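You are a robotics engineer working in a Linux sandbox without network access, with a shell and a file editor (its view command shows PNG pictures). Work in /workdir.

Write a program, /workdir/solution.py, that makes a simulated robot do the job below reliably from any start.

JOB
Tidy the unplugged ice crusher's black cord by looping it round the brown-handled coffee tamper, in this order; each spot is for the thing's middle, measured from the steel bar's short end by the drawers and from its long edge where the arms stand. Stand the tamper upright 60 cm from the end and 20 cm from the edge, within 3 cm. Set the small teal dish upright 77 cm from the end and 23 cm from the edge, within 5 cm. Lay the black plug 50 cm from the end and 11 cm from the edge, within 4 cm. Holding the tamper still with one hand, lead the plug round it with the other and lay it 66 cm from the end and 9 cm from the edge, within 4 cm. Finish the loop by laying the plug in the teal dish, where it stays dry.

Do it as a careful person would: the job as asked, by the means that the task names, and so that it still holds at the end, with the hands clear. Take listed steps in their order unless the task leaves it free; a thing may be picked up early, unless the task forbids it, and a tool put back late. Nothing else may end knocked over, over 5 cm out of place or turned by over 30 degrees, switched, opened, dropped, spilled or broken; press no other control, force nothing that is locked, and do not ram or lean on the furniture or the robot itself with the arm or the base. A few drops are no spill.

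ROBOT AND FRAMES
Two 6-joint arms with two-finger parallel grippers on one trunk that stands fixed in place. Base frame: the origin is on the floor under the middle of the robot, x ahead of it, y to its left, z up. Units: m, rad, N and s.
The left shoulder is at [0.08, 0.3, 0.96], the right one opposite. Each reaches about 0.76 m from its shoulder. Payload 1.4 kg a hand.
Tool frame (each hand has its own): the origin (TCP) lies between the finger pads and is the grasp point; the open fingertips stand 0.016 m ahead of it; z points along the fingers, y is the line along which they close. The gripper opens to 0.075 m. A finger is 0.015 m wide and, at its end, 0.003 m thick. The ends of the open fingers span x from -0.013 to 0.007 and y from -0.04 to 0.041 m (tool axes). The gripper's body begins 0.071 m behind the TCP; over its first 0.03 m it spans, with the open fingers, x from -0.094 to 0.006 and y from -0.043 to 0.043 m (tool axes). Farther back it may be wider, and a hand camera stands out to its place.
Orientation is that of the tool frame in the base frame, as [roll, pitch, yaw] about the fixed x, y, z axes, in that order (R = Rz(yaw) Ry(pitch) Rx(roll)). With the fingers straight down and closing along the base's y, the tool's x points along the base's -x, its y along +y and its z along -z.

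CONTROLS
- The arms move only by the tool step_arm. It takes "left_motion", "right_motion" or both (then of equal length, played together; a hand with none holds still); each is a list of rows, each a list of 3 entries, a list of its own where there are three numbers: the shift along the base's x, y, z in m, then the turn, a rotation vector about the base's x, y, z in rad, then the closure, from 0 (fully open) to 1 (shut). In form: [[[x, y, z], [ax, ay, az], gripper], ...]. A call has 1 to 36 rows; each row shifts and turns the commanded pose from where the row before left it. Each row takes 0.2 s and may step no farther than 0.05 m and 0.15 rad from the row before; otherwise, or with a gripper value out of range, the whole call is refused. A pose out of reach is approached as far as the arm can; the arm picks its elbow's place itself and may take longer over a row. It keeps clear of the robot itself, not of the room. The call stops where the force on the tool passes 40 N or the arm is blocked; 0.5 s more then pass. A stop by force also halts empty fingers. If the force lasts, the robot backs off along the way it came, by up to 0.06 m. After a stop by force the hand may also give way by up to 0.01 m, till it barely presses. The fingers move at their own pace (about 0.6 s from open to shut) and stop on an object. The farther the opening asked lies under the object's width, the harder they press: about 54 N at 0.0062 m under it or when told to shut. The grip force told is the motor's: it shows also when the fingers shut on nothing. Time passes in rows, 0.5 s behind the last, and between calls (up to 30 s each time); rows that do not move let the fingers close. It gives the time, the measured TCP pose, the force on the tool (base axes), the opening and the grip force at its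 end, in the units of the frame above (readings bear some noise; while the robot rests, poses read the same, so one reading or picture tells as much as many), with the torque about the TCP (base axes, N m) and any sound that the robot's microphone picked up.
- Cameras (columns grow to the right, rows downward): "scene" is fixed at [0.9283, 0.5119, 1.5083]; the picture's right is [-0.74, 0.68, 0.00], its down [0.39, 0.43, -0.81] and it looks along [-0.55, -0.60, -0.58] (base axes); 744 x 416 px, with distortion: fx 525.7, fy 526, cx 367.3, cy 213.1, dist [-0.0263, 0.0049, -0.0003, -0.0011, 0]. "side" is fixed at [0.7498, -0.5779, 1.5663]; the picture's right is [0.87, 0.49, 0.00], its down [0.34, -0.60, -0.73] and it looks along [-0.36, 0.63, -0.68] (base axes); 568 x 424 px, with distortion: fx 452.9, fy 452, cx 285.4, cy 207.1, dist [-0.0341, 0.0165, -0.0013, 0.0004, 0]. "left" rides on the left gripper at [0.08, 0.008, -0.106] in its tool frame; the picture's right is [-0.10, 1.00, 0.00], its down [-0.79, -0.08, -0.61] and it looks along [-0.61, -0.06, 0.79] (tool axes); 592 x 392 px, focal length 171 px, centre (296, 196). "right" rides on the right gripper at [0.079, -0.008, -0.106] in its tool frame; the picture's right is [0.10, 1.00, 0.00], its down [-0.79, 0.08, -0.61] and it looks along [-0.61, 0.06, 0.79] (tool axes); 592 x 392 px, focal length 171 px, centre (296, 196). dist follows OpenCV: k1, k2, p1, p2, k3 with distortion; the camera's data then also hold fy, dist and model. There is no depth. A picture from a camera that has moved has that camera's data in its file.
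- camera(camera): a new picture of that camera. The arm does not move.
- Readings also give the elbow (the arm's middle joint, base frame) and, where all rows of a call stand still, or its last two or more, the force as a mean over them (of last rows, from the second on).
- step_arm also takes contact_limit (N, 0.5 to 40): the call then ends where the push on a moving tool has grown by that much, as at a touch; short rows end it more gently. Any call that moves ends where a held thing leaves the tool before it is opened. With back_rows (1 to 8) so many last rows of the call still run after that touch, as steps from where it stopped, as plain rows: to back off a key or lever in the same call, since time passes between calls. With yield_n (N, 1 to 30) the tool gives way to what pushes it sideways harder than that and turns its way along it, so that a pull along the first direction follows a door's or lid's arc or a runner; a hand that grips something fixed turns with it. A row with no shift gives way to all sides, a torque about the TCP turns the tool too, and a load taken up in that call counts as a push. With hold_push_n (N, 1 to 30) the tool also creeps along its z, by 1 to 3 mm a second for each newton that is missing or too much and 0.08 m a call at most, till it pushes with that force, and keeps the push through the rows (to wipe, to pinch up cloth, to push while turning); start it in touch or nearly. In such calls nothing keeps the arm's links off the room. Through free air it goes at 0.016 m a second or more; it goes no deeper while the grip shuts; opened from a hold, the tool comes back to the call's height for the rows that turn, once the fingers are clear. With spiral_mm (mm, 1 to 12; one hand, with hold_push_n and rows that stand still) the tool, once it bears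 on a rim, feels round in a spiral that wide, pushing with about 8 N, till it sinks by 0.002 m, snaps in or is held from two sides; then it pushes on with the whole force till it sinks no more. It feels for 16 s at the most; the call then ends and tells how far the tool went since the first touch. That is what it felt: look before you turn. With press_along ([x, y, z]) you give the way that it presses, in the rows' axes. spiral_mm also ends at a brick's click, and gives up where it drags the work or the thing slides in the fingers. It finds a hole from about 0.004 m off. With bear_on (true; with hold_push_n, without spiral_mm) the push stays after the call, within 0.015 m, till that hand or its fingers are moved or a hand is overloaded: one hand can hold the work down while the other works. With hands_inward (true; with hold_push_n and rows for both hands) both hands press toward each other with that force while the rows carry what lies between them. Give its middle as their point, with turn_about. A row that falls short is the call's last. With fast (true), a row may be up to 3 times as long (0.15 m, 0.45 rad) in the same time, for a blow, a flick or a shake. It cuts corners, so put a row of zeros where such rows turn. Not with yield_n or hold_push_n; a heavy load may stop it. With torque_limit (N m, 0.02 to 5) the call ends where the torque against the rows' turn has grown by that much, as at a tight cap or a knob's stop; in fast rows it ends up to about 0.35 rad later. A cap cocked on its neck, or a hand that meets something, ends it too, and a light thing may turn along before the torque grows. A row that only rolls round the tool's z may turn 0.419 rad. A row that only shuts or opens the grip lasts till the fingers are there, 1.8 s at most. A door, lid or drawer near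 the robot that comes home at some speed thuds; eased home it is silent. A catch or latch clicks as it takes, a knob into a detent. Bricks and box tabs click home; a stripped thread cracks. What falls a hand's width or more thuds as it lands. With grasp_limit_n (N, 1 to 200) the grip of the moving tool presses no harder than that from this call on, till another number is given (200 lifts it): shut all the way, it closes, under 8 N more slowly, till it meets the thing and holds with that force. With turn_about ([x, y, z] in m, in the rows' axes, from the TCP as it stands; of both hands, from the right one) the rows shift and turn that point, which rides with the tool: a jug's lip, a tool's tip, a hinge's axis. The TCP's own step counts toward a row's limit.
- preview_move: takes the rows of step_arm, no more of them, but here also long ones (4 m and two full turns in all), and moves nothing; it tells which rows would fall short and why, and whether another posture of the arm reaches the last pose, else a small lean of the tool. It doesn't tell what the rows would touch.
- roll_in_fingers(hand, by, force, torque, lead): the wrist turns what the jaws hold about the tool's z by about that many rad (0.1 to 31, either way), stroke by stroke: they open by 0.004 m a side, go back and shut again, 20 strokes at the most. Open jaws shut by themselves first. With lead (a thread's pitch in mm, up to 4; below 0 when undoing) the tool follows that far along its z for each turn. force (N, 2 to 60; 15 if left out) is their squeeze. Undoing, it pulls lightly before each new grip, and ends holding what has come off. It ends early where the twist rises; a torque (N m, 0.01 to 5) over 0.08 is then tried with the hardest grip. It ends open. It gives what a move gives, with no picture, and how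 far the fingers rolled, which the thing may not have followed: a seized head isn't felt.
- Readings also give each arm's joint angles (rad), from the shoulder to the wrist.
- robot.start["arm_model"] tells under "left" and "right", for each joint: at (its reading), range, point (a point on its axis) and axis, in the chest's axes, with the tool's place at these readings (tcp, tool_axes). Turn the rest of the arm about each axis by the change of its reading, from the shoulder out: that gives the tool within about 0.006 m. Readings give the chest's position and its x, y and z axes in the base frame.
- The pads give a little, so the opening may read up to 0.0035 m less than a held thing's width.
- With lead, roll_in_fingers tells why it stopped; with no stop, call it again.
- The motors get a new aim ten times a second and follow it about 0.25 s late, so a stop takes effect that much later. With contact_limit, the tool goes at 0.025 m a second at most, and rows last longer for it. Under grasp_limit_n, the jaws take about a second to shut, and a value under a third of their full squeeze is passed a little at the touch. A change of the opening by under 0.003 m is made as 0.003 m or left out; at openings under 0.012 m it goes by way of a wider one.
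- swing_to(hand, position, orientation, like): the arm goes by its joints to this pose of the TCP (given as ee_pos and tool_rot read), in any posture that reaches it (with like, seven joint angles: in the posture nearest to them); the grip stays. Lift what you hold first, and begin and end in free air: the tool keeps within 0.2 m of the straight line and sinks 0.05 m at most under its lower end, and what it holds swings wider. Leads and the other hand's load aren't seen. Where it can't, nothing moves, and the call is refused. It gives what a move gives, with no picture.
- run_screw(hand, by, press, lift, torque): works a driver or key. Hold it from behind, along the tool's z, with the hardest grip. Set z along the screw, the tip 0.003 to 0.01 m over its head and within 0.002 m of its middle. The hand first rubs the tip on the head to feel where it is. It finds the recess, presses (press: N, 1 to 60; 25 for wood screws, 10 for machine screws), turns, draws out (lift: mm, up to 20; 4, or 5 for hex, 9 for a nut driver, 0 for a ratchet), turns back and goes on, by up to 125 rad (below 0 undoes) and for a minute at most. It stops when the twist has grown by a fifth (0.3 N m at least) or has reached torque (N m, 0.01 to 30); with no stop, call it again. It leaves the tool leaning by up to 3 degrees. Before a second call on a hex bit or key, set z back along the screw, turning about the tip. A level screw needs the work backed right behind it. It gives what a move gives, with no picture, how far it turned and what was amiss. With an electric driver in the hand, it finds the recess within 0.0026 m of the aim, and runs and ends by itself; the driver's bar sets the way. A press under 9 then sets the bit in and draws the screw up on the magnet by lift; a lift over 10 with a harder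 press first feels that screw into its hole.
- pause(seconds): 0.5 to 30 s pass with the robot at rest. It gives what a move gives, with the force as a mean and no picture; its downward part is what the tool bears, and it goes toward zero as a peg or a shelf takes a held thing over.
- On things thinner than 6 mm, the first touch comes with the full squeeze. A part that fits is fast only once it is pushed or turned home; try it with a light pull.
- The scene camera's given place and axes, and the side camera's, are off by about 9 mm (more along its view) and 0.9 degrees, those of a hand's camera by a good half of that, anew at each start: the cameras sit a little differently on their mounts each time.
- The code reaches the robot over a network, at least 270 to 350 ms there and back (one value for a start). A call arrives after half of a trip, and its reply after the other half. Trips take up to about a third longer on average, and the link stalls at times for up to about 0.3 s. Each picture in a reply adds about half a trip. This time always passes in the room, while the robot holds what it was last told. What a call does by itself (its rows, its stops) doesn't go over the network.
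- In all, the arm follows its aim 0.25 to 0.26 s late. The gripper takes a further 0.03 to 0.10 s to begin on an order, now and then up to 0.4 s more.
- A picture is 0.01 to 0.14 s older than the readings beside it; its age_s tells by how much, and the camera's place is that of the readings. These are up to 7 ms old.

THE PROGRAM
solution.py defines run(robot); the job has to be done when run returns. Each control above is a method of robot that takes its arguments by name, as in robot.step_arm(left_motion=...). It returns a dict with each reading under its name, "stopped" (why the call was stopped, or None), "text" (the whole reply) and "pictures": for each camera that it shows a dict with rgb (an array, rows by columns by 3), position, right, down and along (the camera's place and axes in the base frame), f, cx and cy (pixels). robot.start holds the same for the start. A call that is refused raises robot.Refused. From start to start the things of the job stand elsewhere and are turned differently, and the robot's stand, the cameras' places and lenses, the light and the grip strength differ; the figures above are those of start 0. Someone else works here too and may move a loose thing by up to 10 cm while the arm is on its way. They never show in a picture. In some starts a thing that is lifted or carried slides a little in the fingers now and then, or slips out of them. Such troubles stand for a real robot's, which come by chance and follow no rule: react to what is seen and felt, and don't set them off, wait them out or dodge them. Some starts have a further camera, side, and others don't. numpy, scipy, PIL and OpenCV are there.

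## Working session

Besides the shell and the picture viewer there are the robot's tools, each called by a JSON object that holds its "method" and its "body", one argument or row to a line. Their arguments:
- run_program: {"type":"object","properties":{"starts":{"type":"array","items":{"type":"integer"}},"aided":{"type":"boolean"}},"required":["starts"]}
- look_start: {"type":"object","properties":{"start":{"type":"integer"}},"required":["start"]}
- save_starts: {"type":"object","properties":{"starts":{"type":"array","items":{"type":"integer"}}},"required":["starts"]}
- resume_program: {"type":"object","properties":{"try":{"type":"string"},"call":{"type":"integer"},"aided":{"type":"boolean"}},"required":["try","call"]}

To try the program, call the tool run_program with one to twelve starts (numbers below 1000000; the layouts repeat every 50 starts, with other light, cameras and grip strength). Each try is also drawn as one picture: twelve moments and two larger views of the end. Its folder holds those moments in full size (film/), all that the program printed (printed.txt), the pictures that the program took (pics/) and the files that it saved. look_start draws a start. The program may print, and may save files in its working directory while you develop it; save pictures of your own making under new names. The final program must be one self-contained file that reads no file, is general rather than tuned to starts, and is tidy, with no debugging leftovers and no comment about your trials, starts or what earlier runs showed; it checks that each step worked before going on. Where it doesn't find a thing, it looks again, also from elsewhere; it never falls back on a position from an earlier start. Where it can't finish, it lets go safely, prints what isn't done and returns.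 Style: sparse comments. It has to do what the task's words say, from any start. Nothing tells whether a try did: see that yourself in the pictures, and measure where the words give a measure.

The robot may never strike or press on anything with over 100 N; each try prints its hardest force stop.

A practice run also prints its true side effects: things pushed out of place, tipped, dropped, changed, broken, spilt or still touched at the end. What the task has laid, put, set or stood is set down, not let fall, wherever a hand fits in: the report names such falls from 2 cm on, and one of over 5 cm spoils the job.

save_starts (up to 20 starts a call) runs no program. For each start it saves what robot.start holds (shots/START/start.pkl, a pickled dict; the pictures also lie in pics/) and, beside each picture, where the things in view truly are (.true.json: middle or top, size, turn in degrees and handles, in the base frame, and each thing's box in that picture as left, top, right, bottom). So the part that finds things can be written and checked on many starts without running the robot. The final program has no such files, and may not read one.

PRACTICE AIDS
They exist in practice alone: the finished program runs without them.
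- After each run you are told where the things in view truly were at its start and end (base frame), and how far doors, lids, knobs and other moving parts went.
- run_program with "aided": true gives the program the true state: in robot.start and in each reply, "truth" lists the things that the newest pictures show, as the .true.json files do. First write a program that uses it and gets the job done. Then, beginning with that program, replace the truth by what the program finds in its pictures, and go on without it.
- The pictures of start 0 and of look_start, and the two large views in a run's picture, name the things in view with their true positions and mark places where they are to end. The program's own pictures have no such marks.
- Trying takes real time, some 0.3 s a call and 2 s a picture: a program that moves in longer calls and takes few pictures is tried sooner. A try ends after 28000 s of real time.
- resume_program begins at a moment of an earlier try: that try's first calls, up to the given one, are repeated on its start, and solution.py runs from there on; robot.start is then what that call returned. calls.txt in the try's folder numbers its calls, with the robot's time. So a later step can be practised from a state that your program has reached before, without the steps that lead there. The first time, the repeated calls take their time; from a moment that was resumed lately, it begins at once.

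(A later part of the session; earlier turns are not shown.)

View /workdir/view/m.png

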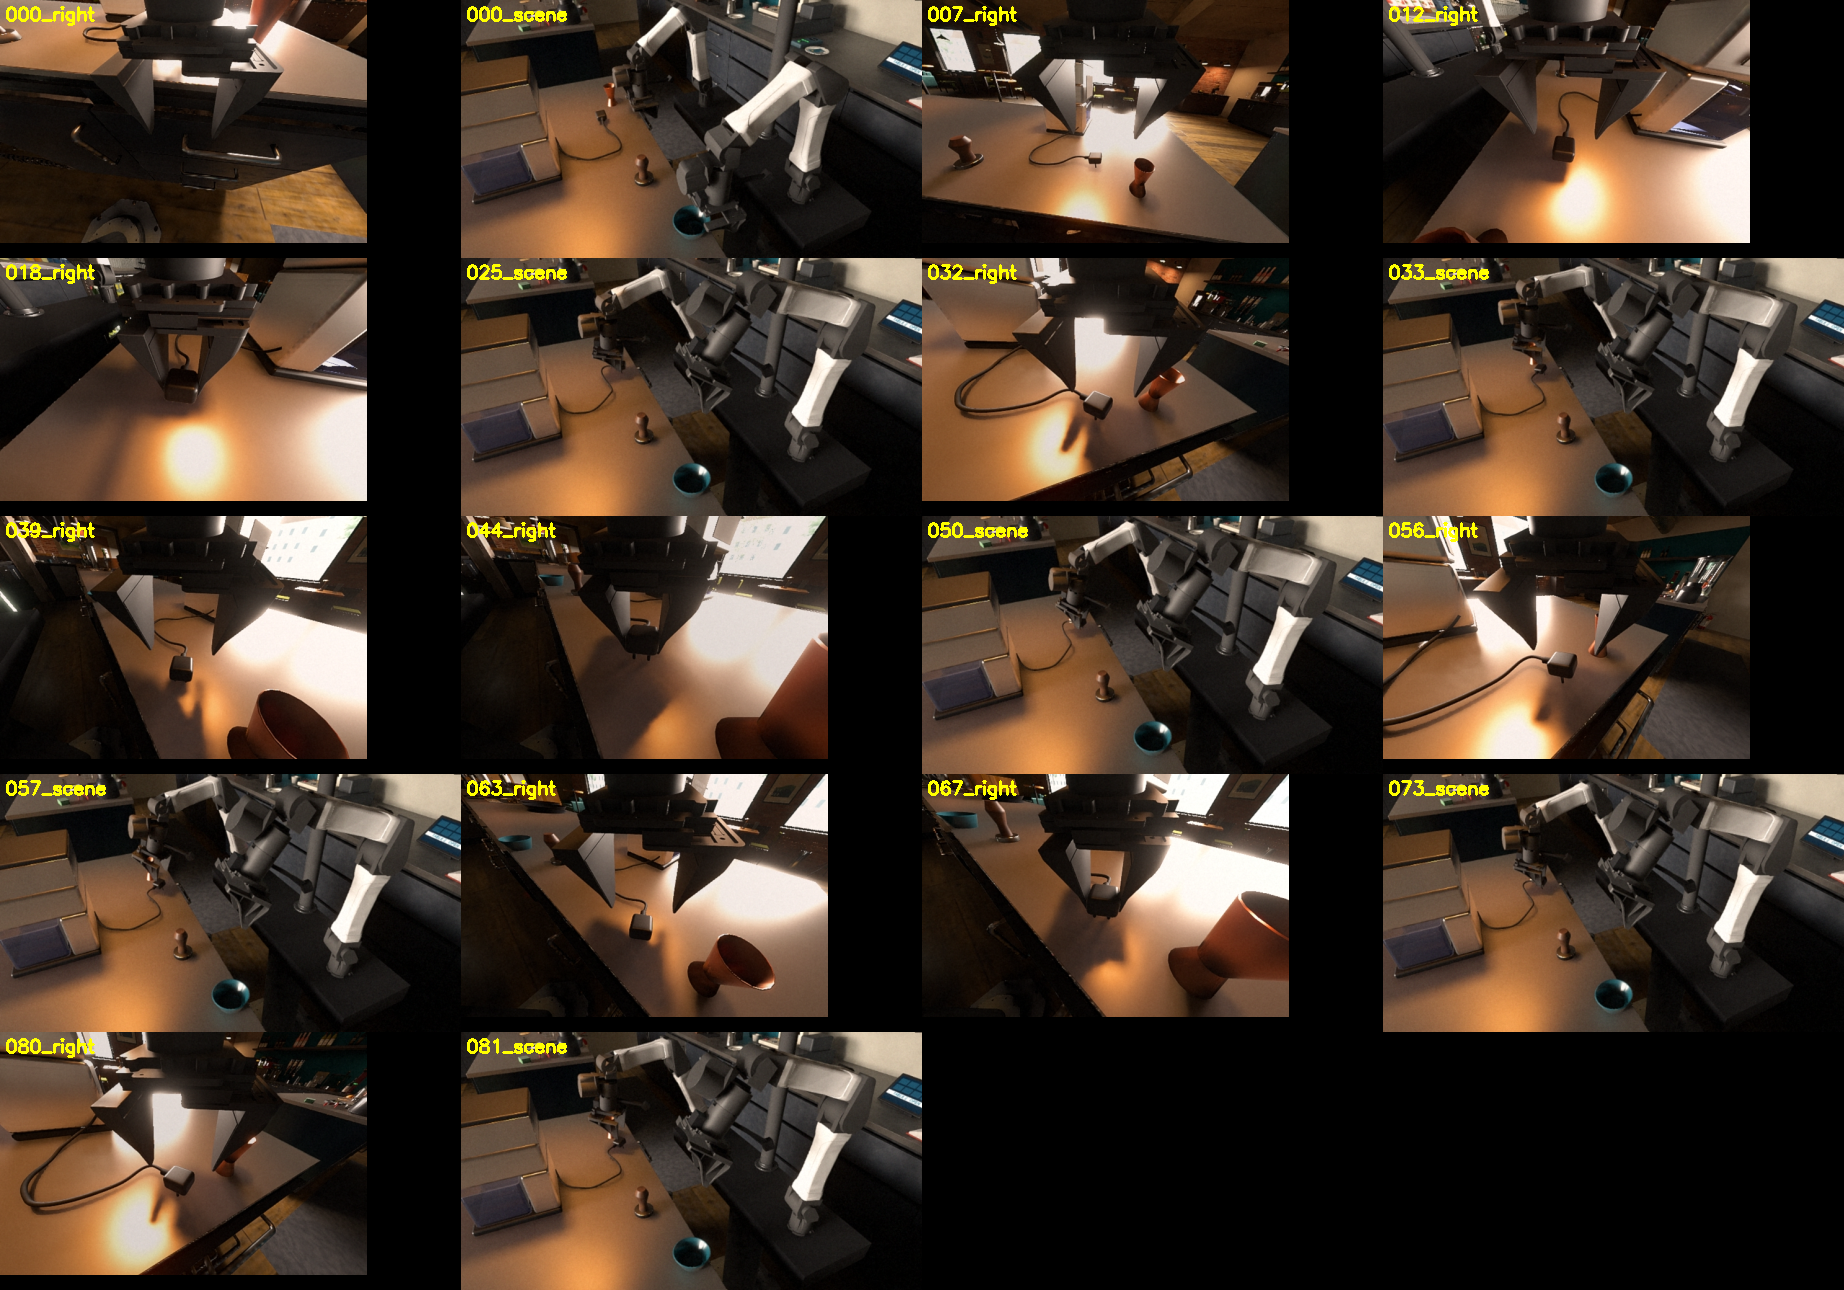

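```bash
cd /workdir && cat src/a_head.py src/b_world.py src/c_arm.py
```

```text
"""Loop the ice crusher's cord round the tamper and lay its plug in the dish."""
from dataclasses import dataclass, field

import cv2
import numpy as np
from scipy import ndimage, optimize, sparse
from scipy.sparse import csgraph
from scipy.spatial.transform import Rotation

TOP = 0.9
UP = np.array([0.0, 0.0, 1.0])
OPEN = 0.075
SIDES = ("left", "right")

# Spots as (from the long edge, from the short end).
TAMPER_SPOT, DISH_SPOT = (0.20, 0.60), (0.23, 0.77)
FIRST_SPOT, SECOND_SPOT = (0.11, 0.50), (0.09, 0.66)
ASIDE_SPOT = (0.085, 0.41)
# The bar's fronts stand 2 cm proud of its top; spots are measured from between the two.
PROUD = 0.015


class Trouble(Exception):
    pass


def unit(v):
    return v / np.maximum(np.linalg.norm(v, axis=-1, keepdims=True), 1e-9)


def wrap(angle):
    return (angle + np.pi) % (2 * np.pi) - np.pi


def turn(vector):
    vector = np.asarray(vector, float)
    return Rotation.from_rotvec(vector.reshape(-1, 3)).as_matrix().reshape(vector.shape + (3,))


def yawed(angle):
    return turn(np.multiply.outer(angle, UP))


def heading(angle):
    return np.stack([np.cos(angle), np.sin(angle), np.zeros_like(angle)], -1)


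def apply(R, v):
    return np.einsum("...ij,...j->...i", R, v)


def pointing(azimuth, tilt):
    """Tool axes with the fingers tilted from straight down toward an azimuth, closing level."""
    return yawed(azimuth) @ turn(np.multiply.outer(tilt, [0, -1, 0])) @ np.diag([-1.0, 1, -1])


def grid(*axes):
    return np.stack(np.meshgrid(*axes, indexing="ij"), -1).reshape(-1, len(axes))


def apart(a, b):
    return np.linalg.norm((np.asarray(a) - b)[..., :2], axis=-1)


# ---------------------------------------------------------------- what stands on the bar

# Radius and height; width in the grip, and the opening that lets go.
SIZES = {"tamper": (0.0275, 0.088, 0.036, OPEN), "dish": (0.045, 0.037, 0.004, 0.035),
         "plug": (0.027, 0.045, 0.036, 0.06), "jigger": (0.024, 0.086, 0, 0)}
CRUSHER = np.array([0.25, 0.19, 0.32])
DISH_FLOOR = 0.007


@dataclass
class Thing:
    name: str
    at: np.ndarray
    score: float = 1.0
    middle: np.ndarray = None
    axes: np.ndarray = None

    def __post_init__(self):
        self.radius, self.height, self.held, self.release = SIZES[self.name]


@dataclass
class World:
    lip: float = 0.3
    end: float = None
    crusher: np.ndarray = None
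    things: dict = field(default_factory=dict)
    cord: np.ndarray = None

    def spot(self, measures):
        return np.array([self.lip - PROUD + measures[0], self.end + measures[1], TOP])

    def room(self, centres, radii, touching=(), exempt=0):
        """Distance of balls from the things; the first `exempt` balls may touch those named."""
        room = np.full(centres.shape[:-1], 0.1)
        for thing in self.things.values():
            gap = np.hypot(np.maximum(apart(centres, thing.at) - thing.radius, 0),
                           np.maximum(centres[..., 2] - thing.at[2] - thing.height, 0)) - radii
            if thing.name in touching:
                gap[..., :exempt] = 0.1
                gap += 0.01
            room = np.minimum(room, gap)
        if self.crusher is not None:
            outside = np.abs(centres - self.crusher - CRUSHER * [0.5, 0, 0.5]) - CRUSHER / 2
            room = np.minimum(room, np.linalg.norm(np.maximum(outside, 0), axis=-1) - radii)
        return room

    def sweep(self, thing, track, into=()):
        """A cost for carrying a thing's foot along this track."""
        cost = 0.0
        for other in self.things.values():
            if other.name not in (thing.name, *into):
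                gap = apart(track, other.at) - thing.radius - other.radius
                gap = np.maximum(gap, track[:, 2] - other.at[2] - other.height)
                if gap.min() < min(0.004, gap[0] - 0.002, gap[-1] - 0.002):
                    return np.inf
                cost += 6 * (np.maximum(1 - gap / 0.03, 0) ** 2).mean()
        return cost

    def on_cord(self, thing, centres, radii):
        return 0.0


# ---------------------------------------------------------------- arms

FINGER_BALLS = np.array([(-0.003, 0.002, 0.008, 0.008), (-0.008, 0.005, -0.012, 0.013),
                         (-0.014, 0.011, -0.038, 0.02), (-0.012, 0.016, -0.06, 0.02),
                         (-0.045, 0.01, -0.058, 0.02), (-0.075, 0.01, -0.066, 0.017)])
HAND_BALLS = np.array([(x, y, -0.088, 0.027) for x in (-0.018, -0.07) for y in (-0.025, 0.025)]
                      + [(-0.044, 0, -0.125, 0.036), (-0.044, 0, -0.166, 0.045), (0.015, 0, -0.12, 0.013),
                         (0.045, 0, -0.12, 0.013), (0.086, -0.01, -0.114, 0.02), (0.086, 0.01, -0.114, 0.02)])
TIPS = 4


class Arm:
    """Kinematics in true poses; `skew` and `shift` tell how these differ from the readings."""

    def __init__(self, side, model, chest):
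        used = [i for i, axis in enumerate(model["axis"]) if any(axis)]
        self.side = side
        self.at, self.limits = np.array(model["at"])[used], np.array(model["range"])[used]
        self.points, self.axes = np.array(model["point"])[used] + chest, unit(np.array(model["axis"])[used])
        self.tcp = np.array(model["tcp"]) + chest
        self.tool = Rotation.from_matrix(np.transpose(model["tool_axes"])).as_matrix()
        at, axes = self.points, self.axes
        wrist = at[5] + axes[5] * ((at[4] - at[5]) @ axes[5])
        self.base, self.wrist = at[0], (wrist - self.tcp) @ self.tool
        self.links = np.linalg.norm([at[2] - at[1], at[3] - at[2], wrist - at[3]], axis=1)
        self.signs = np.sign([axes[0, 2], -1, -1, -1, axes[4] @ np.cross(self.tool[:, 2], axes[1]),
                              axes[5] @ self.tool[:, 2]])
        self.zero = self._chain(self.tcp, self.tool)[0]
        self.skew, self.shift = np.eye(3), np.zeros(3)
        self.closure = 0.0
        self.read = None
        self.width = OPEN

    def _chain(self, p, R):
        wrist, along = p + R @ self.wrist, R[..., 2]
        out = unit((wrist - self.base) * [1, 1, 0])
        across = np.cross(UP, out)
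        sideways = (along * across).sum(-1)
        down = unit(along - sideways[..., None] * across)
        knuckle = wrist - self.links[2] * down
        shoulder = np.r_[self.base[:2], self.points[1, 2]] + apart(self.points[1], self.base) * out
        run, rise = ((knuckle - shoulder) * out).sum(-1), (knuckle - shoulder)[..., 2]
        span, (a, b) = np.hypot(run, rise), self.links[:2]
        upper = np.arctan2(rise, run) + np.arccos(np.clip((a * a + span ** 2 - b * b) / (2 * a * span), -1, 1))
        bend = -np.arccos(np.clip((span ** 2 - a * a - b * b) / (2 * a * b), -1, 1))
        back = np.cross(across, down)
        angles = np.stack([np.arctan2(out[..., 1], out[..., 0]), upper, bend,
                           np.arctan2(down[..., 2], (down * out).sum(-1)) - upper - bend,
                           np.arcsin(np.clip(sideways, -1, 1)),
                           np.arctan2(-(R[..., 1] * back).sum(-1), (R[..., 0] * back).sum(-1))], -1)
        elbow = shoulder + a * (np.cos(upper)[..., None] * out + np.sin(upper)[..., None] * UP)
        return angles, a + b - span, elbow, knuckle, wrist - 0.065 * back

    def to_true(self, p, R):
        return p + R @ self.shift, R @ self.skew

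    def to_read(self, p, R):
        R = R @ self.skew.T
        return p - R @ self.shift, R

    @property
    def pose(self):
        return self.to_true(*self.read)

    def joints(self, p, R):
        """Joint angles, and the room left to the limits of reach in metres (negative: out of reach)."""
        angles, slack = self._chain(*self.to_read(p, R))[:2]
        middle = self.limits.mean(1)
        q = middle + wrap(self.at + self.signs * (angles - self.zero) - middle)
        room = np.minimum(q - self.limits[:, 0], self.limits[:, 1] - q).min(-1)
        return q, np.minimum(slack - 0.005, 0.1 * (room - 0.04))

    def pose_at(self, q):
        p, R = self.tcp, self.tool
        for i in reversed(range(6)):
            step = turn(np.multiply.outer(q[..., i] - self.at[i], self.axes[i]))
            p, R = self.points[i] + apply(step, p - self.points[i]), step @ R
        return self.to_true(p, R)

    def balls(self, p, R, width):
        """Balls that cover hand and forearm, the fingertips first."""
        fingers = np.repeat(FINGER_BALLS + [0, width / 2, 0, 0], 2, 0)
        fingers[::2, 1] *= -1
        hand = np.vstack([fingers, HAND_BALLS])
        elbow, knuckle, motor = self._chain(*self.to_read(p, R))[2:]
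        limb = np.stack([motor] + [knuckle + t * (elbow - knuckle) for t in np.linspace(0, 1, 5)], -2)
        centres = np.concatenate([p[..., None, :] + np.einsum("...ij,nj->...ni", R, hand[:, :3]), limb], -2)
        return centres, np.r_[hand[:, 3], 0.045, np.full(5, 0.05)]

    def bearing(self, p):
        return np.arctan2(p[1] - self.base[1], p[0] - self.base[0])

    def outward(self, reach, azimuth, z, tilt):
        azimuth = np.radians(azimuth)
        return np.r_[self.base[:2], z] + reach * heading(azimuth), pointing(azimuth, np.radians(tilt))
```

```bash
cd /workdir && cat src/d_plan.py dev/devlog.py dev/aided1.py
```

```text
# ---------------------------------------------------------------- planning

@dataclass
class Grasps:
    """Candidate tool poses at a thing."""
    p: np.ndarray
    R: np.ndarray
    cost: np.ndarray
    opening: float

    def __getitem__(self, index):
        return Grasps(self.p[index], self.R[index], self.cost[index], self.opening)


def aimed(closing, most_askew, tilts):
    """Tool axes that close about along a line, with how far each is askew of it."""
    azimuth, tilt = np.radians(grid(np.arange(-180, 180, 6), tilts)).T
    along = pointing(azimuth, tilt)[..., 2][(tilt > 0) | (azimuth == 0)]
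    askew = np.abs(np.arcsin(np.clip(along @ closing, -1, 1)))
    along, askew = along[askew < most_askew], askew[askew < most_askew]
    y = unit(closing - along * (along @ closing)[:, None])
    R = np.stack([np.cross(y, along), y, along], -1)
    return np.concatenate([R, R * [-1, -1, 1]]), np.tile(askew, 2)


def tamper_grasps(tamper, height=0.068, rolls=(0,)):
    azimuth, tilt, roll = np.radians(grid(np.arange(-110, 111, 4), np.arange(14, 80, 4), rolls)).T
    R = pointing(azimuth, tilt) @ yawed(roll)
    return Grasps(tamper.at + height * UP, R, (tilt - 0.8) ** 2 + 3 * roll ** 2, OPEN)


def dish_grasps(dish):
    found = []
    for out in heading(np.radians(np.arange(0, 360, 10))):
        down = unit(-0.017 * out - 0.037 * UP)
        R, askew = aimed(unit(0.037 * out - 0.017 * UP), 0.35, np.arange(15, 66, 3))
        lean = np.arccos(np.clip(R[..., 2] @ down, -1, 1))
        p = np.tile(dish.at + 0.0435 * out + 0.037 * UP + 0.006 * down, (len(R), 1))
        found.append([a[lean < 0.75] for a in (p, R, 12 * askew ** 2 + 2 * lean ** 2)])
    return Grasps(*map(np.concatenate, zip(*found)), 0.04)


def plug_grasps(plug):
    found = []
    for axis, penalty in ((0, 0.0), (2, 0.6), (1, 2.5)):
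        closing = plug.axes[:, axis]
        if abs(closing[2]) < 0.6:
            R, askew = aimed(closing, 0.6, np.arange(0, 60, 4))
            p = plug.middle - 0.002 * R[..., 2]
            dip = 0.016 * -R[:, 2, 2] + 0.04 * np.abs(R[:, 2, 1]) + 0.01 * np.abs(R[:, 2, 0])
            p[:, 2] = np.maximum(p[:, 2], TOP + 0.004 + dip)
            found.append((p, R, penalty + 5 * askew ** 2 + 0.5 * (1 + R[:, 2, 2]) + 60 * (p[:, 2] - plug.middle[2])))
    return Grasps(*map(np.concatenate, zip(*found)), OPEN)


def backed_off(p, R, distance=0.065):
    return p + distance * unit(0.5 * UP - R[..., 2]), R


def line(start, end, count):
    t = np.linspace(0, 1, count)[:, None]
    swing = Rotation.from_matrix(end[1] @ start[1].T).as_rotvec()
    return start[0] + t * (end[0] - start[0]), turn(t * swing) @ start[1]


class Planner:
    def __init__(self, world, arms):
        self.world, self.arms = world, arms

    def gaps(self, arm, p, R, width, touching=(), other=None):
        """Room between the arm and the bar's top, and between the arm and all else."""
        centres, radii = arm.balls(p, R, width)
        world = self.world
        off_edge = np.maximum(world.lip - 0.02 - centres[..., 0], 0)
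        floor = np.hypot(off_edge, np.maximum(centres[..., 2] - TOP, 0)) - radii
        floor[..., TIPS:] -= 0.005
        rest = world.room(centres, radii, touching, 3 * TIPS)
        mate = self.arms[SIDES[arm.side == "left"]]
        near, size = mate.balls(*(other or mate.pose), mate.width)
        flat = centres.reshape(-1, 3)
        close = np.linalg.norm(flat - near.mean(0), axis=1) < 0.4
        between = np.full(len(flat), 0.1)
        if close.any():
            between[close] = (np.linalg.norm(flat[close, None] - near, axis=-1) - size).min(1)
        between = between.reshape(centres.shape[:-1]) - radii
        return floor.min(-1), np.minimum(rest, between).min(-1)

    def strain(self, arm, p, R, width, touching=(), other=None):
        """A cost for standing at these poses; infinite where the arm can't."""
        reach = arm.joints(p, R)[1]
        cost = np.full(reach.shape, np.inf)
        ok = reach > 0
        if ok.any():
            floor, rest = self.gaps(arm, p[ok], R[ok], width, touching, other)
            tight = 3 * np.maximum(1 - rest / 0.03, 0) ** 2 + np.maximum(1 - reach[ok] / 0.015, 0) ** 2
            cost[ok] = np.where((floor > -0.001) & (rest > -0.003), tight, np.inf)
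        return cost

    def feasible(self, arm, thing, grasps, keep=250):
        grasps = grasps[arm.joints(grasps.p, grasps.R)[1] > 0]
        grasps.cost = (grasps.cost + self.strain(arm, grasps.p, grasps.R, grasps.opening, (thing.name,))
                       + 0.3 * self.strain(arm, *backed_off(grasps.p, grasps.R), grasps.opening, (thing.name,))
                       + self.world.on_cord(thing, *arm.balls(grasps.p, grasps.R, grasps.opening)))
        order = np.argsort(grasps.cost)
        order = order[np.isfinite(grasps.cost[order])]
        return grasps[order[::max(1, len(order) // (4 * keep))][:4 * keep]]

    def carry(self, arm, thing, grasp, goal, spin, lift, bow):
        """Tool poses from the grasp to the goal: up, across on a bow, down."""
        t = np.linspace(0, 1, 17)
        travel = goal - thing.at
        track = thing.at + np.outer(t, travel) + np.outer(bow * 4 * t * (1 - t), np.cross(UP, unit(travel * [1, 1, 0])))
        track[:, 2] = np.interp(t, [0, 0.3, 0.6, 1], TOP + np.array(lift)[[0, 0, 1, 1]])
        track = np.vstack([thing.at, track, goal])
        spun = yawed(spin * np.r_[0, t, 1])
        return track + apply(spun, grasp[0] - thing.at), spun @ grasp[1], track

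    def transfer(self, arm, thing, grasps, goal, spin_cost, lift, bows=(0, 0.04, -0.04, 0.09, -0.09), into=()):
        """The cheapest grasp and carry that bring the thing to the goal, as (cost, path, spin), or None."""
        grasps = self.feasible(arm, thing, grasps)
        touching = (thing.name, *into)
        index, spin = grid(np.arange(len(grasps.p)), np.radians(np.arange(-200, 201, 8))).T
        index = index.astype(int)
        p, R = goal + apply(yawed(spin), grasps.p[index] - thing.at), yawed(spin) @ grasps.R[index]
        cost = grasps.cost[index] + spin_cost(spin)
        cost[arm.joints(p, R)[1] <= 0] = np.inf
        for t in (0.25, 0.5, 0.75):
            part = yawed(t * spin)
            midway = thing.at + t * (goal - thing.at) + apply(part, grasps.p[index] - thing.at) + max(lift) * UP
            cost[arm.joints(midway, part @ grasps.R[index])[1] <= 0] = np.inf
        order = np.argsort(cost)[:min(np.isfinite(cost).sum(), 4000)]
        cost = (cost[order] + self.strain(arm, p[order], R[order], thing.release, touching)
                + 0.3 * self.strain(arm, *backed_off(p[order], R[order]), thing.release, touching))
        best = None
        for k in np.argsort(cost)[:60]:
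            if not np.isfinite(cost[k]) or best and cost[k] > best[0]:
                break
            i, angle = index[order[k]], spin[order[k]]
            for rank, bow in enumerate(bows):
                *path, track = self.carry(arm, thing, (grasps.p[i], grasps.R[i]), goal, angle, lift, bow)
                total = (cost[k] + 0.1 * rank + self.strain(arm, *path, thing.held, touching).mean()
                         + self.world.sweep(thing, track, into))
                smooth = np.abs(np.diff(arm.joints(*path)[0], axis=0)).max() < 0.6
                if smooth and np.isfinite(total) and (best is None or total < best[0]):
                    best = total, path, angle
        return best

    def route(self, arm, p, R):
        """A free path by the joints to this pose, by way of up to two other postures."""
        start, end = arm.joints(*arm.pose)[0], arm.joints(p, R)[0]
        ends = arm.pose_at(np.array([start, end]))
        floor, rest = (gap.min() for gap in self.gaps(arm, *ends, arm.width))
        rng = np.random.default_rng(0)
        t = np.linspace(0, 1, 10)[:-1, None, None]
        best = (np.inf, None)
        for spread, count in ((0, 1), (0.2, 120), (0.45, 200)):
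            raised = np.array([0, -0.6, 0, 0, 0, 0]) * spread
            noise = spread * (rng.normal(size=(count, 6)) + 0.5 * rng.normal(size=(2, count, 6))) + raised
            share = rng.uniform(0, 0.35, (count, 1))
            knots = [start, start + share * (end - start) + noise[0], end - share * (end - start) + noise[1], end]
            knots = [np.broadcast_to(np.clip(k, *arm.limits.T), (count, 6)) for k in knots]
            q = np.concatenate([a + t * (b - a) for a, b in zip(knots, knots[1:])] + [knots[-1][None]])
            path = arm.pose_at(q)
            below, around = self.gaps(arm, *path, arm.width)
            back, reach = arm.joints(*path)
            steps = np.linalg.norm(np.diff(path[0], axis=0), axis=-1)
            squeeze = np.maximum(1 - np.minimum(below, around) / 0.035, 0) ** 2
            cost = (steps * (1 + 12 * squeeze[1:])).sum(0) + 0.04 * np.linalg.norm(np.diff(q, axis=0), axis=-1).sum(0)
            ok = ((below.min(0) > min(floor - 0.002, 0.008)) & (around.min(0) > min(rest - 0.002, 0.012))
                  & (reach.min(0) > min(reach[0, 0], reach[-1, 0], 0) - 0.001) & (np.abs(back - q).max((0, 2)) < 0.05))
            cost[~ok] = np.inf
            k = cost.argmin()
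            if cost[k] < best[0]:
                best = cost[k], (path[0][:, k], path[1][:, k])
            if best[1] is not None and (spread > 0 or squeeze.max() < 0.05):
                return best[1]
        raise Trouble(f"the {arm.side} arm has no free way")


# ---------------------------------------------------------------- moving

class Blocked(Trouble):
    pass


class Rig:
    def __init__(self, robot):
        self.robot = robot
        chest = np.array(robot.start["chest position"])
        self.arms = {side: Arm(side, robot.start["arm_model"][side], chest) for side in SIDES}
        self.note(robot.start)

    def note(self, reply):
        for side, arm in self.arms.items():
            arm.read = (np.array(reply[f"{side}_ee_pos"]),
                        Rotation.from_euler("xyz", reply[f"{side}_tool_rot"]).as_matrix())
            arm.width = reply[f"{side}_gripper_width"]
        return reply

    def send(self, arm, rows, **options):
        reply = self.note(self.robot.step_arm(**{f"{arm.side}_motion": rows}, **options))
        LOG("step", arm.side, len(rows), reply)  #DEV
        return reply["stopped"]

    def follow(self, arm, path, speed, **options):
        """Runs along true poses, at so many metres a row; tells why it stopped early, if it did."""
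        p, R = arm.to_read(*path)
        p, R = np.vstack([arm.read[0], p]), np.concatenate([arm.read[1][None], R])
        swings = Rotation.from_matrix(R[1:] @ R[:-1].transpose(0, 2, 1)).as_rotvec()
        effort = np.maximum(np.linalg.norm(np.diff(p, axis=0), axis=1) / speed,
                            np.linalg.norm(swings, axis=1) / min(0.13, 6 * speed)) + 1e-6
        clock = np.r_[0, np.cumsum(effort)]
        at = np.interp(np.linspace(0, clock[-1], int(np.ceil(clock[-1])) + 1), clock, np.arange(len(p)))
        k = np.minimum(at.astype(int), len(swings) - 1)
        t = (at - k)[:, None]
        p, R = p[k] + t * (p[k + 1] - p[k]), turn(t * swings[k]) @ R[k]
        swings = Rotation.from_matrix(R[1:] @ R[:-1].transpose(0, 2, 1)).as_rotvec()
        rows = [[shift.tolist(), swing.tolist(), arm.closure] for shift, swing in zip(np.diff(p, axis=0), swings)]
        for first in range(0, len(rows), 36):
            stopped = self.send(arm, rows[first:first + 36], **options)
            if stopped:
                return stopped
            if np.linalg.norm(arm.read[0] - p[min(first + 36, len(rows))]) > 0.03 and first + 36 < len(rows):
                return "fell short"
        return None

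    def straight(self, arm, p, R, speed=0.012, within=0.003, tries=3):
        for _ in range(tries):
            stopped = self.follow(arm, line(arm.pose, (p, R), 2), speed)
            if stopped or np.linalg.norm(arm.pose[0] - p) < within:
                return stopped
        return None

    def fingers(self, arm, opening, force=200):
        arm.closure = float(np.clip(1 - opening / OPEN, 0, 1))
        self.send(arm, [[[0, 0, 0], [0, 0, 0], arm.closure]] * 3, grasp_limit_n=force)

    def picture(self, camera):
        reply = self.robot.camera(camera=camera)
        LOG("pic", camera, 0, reply)  #DEV
        return reply["pictures"][camera]


import pickle, time
_LOG=[]; _TRUTH={}; _OUT=open('notes.txt','w'); _LAST=[None]
def LOG(kind,who,n,reply):
    for t in reply.get('truth') or []: _TRUTH[t['name']]=t
    if kind=='pic': _LOG.append((_TAG[0],reply,_LAST[0]))
    else:
        _LAST[0]={k:v for k,v in reply.items() if k not in('pictures','arm_model')}
        if kind=='start': _LOG.append(('start',reply,_LAST[0]))
        extra=[l for l in reply['text'].split('\n') if not l.startswith(('left_','right_','clock','chest','left joints','right joints','pictures'))]
        if who: NOTE(' ',kind,who,n,'t',reply['clock'],reply[who+'_ee_pos'],'F',reply[who+'_force'],'w',reply[who+'_gripper_width'],reply[who+'_grip_force'],reply['stopped'] or '',*extra)
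_TAG=['']
def NOTE(*a):
    print(*[np.round(x,3) if isinstance(x,(np.ndarray,float)) else x for x in a],file=_OUT,flush=True)
def TAG(t): _TAG[0]=t; NOTE('==',t)
def DUMP(): pickle.dump(_LOG,open('log.pkl','wb'))

NAMES={'tamper':'coffee tamper','dish':'olive dish','plug':'ice crusher plug','jigger':'copper jigger'}
class Job:
    def __init__(s,robot):
        LOG('start',None,0,robot.start)
        s.rig=Rig(robot); s.arms=s.rig.arms; s.left,s.right=s.arms['left'],s.arms['right']
        s.world=World(); s.plan=Planner(s.world,s.arms); s.theta=None
        s.update()
    def update(s):
        c=_TRUTH['steel bar top']['top'];w=s.world
        w.lip,w.end=c[0]-.36,c[1]-1.143; w.crusher=np.array([c[0]-.055,c[1]-.55,TOP])
        for n,t in NAMES.items():
            t=_TRUTH[t];th=Thing(n,np.r_[t['centre'][:2],TOP]);w.things[n]=th
            if n=='plug':
                y=np.radians(t['yaw']);th.axes=yawed(y);th.middle=np.array(t['centre'])+[0,0,.010 if t['tilt']<30 else 0]
                phi=y-np.pi/2
                s.theta=(np.radians(-30)+(phi+np.radians(30))%(2*np.pi)) if s.theta is None else s.theta+wrap(phi-s.theta)
    def look(s,*cams):
        for c in cams: s.rig.picture(c)
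        s.update()
        t=_TRUTH['ice crusher plug'];print(_TAG[0],'plug',(np.array(t['centre'])-s.world.spot((0,0))).round(3),'theta',round(np.degrees(s.theta)),'tilt',t['tilt'],'tamper',(s.world.things['tamper'].at-s.world.spot((0,0)))[:2].round(3),'dish',(s.world.things['dish'].at-s.world.spot((0,0)))[:2].round(3))
    def go(s,arm,p,R):
        s.rig.follow(arm,s.plan.route(arm,p,R),.035)
    def home(s,arm):
        s.go(arm,*arm.outward(.27,10 if arm is s.left else -10,1.1,28))
    def grasp(s,arm,th,p,R,opening,force=200):
        s.go(arm,*backed_off(p,R)); s.rig.fingers(arm,opening); s.rig.straight(arm,*backed_off(p,R),tries=1)
        s.rig.picture(arm.side)
        s.rig.straight(arm,p,R); s.rig.fingers(arm,0,force); s.rig.picture(arm.side)
    def release(s,arm,opening):
        s.rig.fingers(arm,opening); s.rig.straight(arm,*backed_off(*arm.pose),tries=1); s.rig.fingers(arm,OPEN)
    def move(s,arm,name,gr,goal,sc,lift,**kw):
        th=s.world.things[name];t=time.time()
        plan=s.plan.transfer(arm,th,gr(th),goal,sc,lift,**kw)
        if plan is None: raise Trouble('no plan '+name)
        cost,(P,R),spin=plan
        NOTE('plan',name,arm.side,cost,'spin',np.degrees(spin),'tilt',np.degrees(np.arccos(-R[0,2,2])),'y',R[0,:,1],time.time()-t)
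        s.grasp(arm,th,P[0],R[0],gr(th).opening)
        off=arm.pose[0]-P[0]
        s.rig.straight(arm,P[1]+off,R[1]);s.rig.follow(arm,(P[2:-1]+off,R[2:-1]),.015);s.rig.straight(arm,P[-2]+off,R[-1])
        s.rig.picture('scene')
        s.rig.straight(arm,P[-1]+off-.002*UP,R[-1],speed=.008,tries=2)
        s.release(arm,th.release)
        if name=='plug': s.theta+=spin
        s.look(arm.side,'scene','side')
    def run(s):
        w=s.world;L,Rr=s.left,s.right
        for a in(L,Rr):
            s.rig.straight(a,a.pose[0]*[1,1,0]+[0,0,max(.97,a.pose[0][2])],a.pose[1],.03,tries=1); s.go(a,*a.outward(.3,-10 if a is L else 0,1.11,30))
        TAG('survey');s.look('left','right')
        def face(t,k=1.): return lambda sp:k*(s.theta+sp-np.radians(t))**2
        for i in range(3):
            TAG('aside');s.move(Rr,'plug',plug_grasps,w.spot(ASIDE_SPOT),face(-40),(.012,.012))
            if abs(np.degrees(s.theta)+30)<50: break
        s.home(Rr)
        TAG('tamper');s.move(L,'tamper',tamper_grasps,w.spot(TAMPER_SPOT),lambda sp:.1*sp**2,(.015,.015))
        TAG('dish');s.move(L,'dish',dish_grasps,w.spot(DISH_SPOT),lambda sp:.1*sp**2,(.015,.015))
        TAG('first');s.move(Rr,'plug',plug_grasps,w.spot(FIRST_SPOT),face(0),(.012,.012))
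        TAG('hold');goal=w.spot(SECOND_SPOT)+[-.013,-.01,0]
        g=tamper_grasps(w.things['tamper'],.073,(-20,-10,0,10));g.p=g.p-.004*g.R[...,2];g.cost*=.1
        mate=(goal+.03*UP,pointing(np.radians(15),np.radians(42)))
        ok=np.isfinite(s.plan.strain(L,g.p,g.R,.04,('tamper',),(mate[0]-[.2,.2,0],mate[1])));g=g[ok]
        rw=Rr.width;Rr.width=.06
        gap=s.plan.gaps(L,g.p,g.R,.036,('tamper',),mate)[1];Rr.width=rw
        k=np.argmax(gap-.01*g.cost);NOTE('hold gap',gap[k],g.R[k,:,2])
        s.grasp(L,None,g.p[k],g.R[k],OPEN,20)
        TAG('second');s.move(Rr,'plug',plug_grasps,goal,face(0,.3),(.012,.012),bows=(-.025,-.01,-.04))
        s.home(Rr);s.release(L,OPEN)
        TAG('last');s.move(L,'plug',plug_grasps,w.things['dish'].at+DISH_FLOOR*UP,face(-80,.5),(.05,.05),into=('dish',))
        s.home(L);s.look('scene','side','left')
def run(robot):
    try: Job(robot).run()
    except Trouble as e: print('TROUBLE',e)
    finally: DUMP()
```

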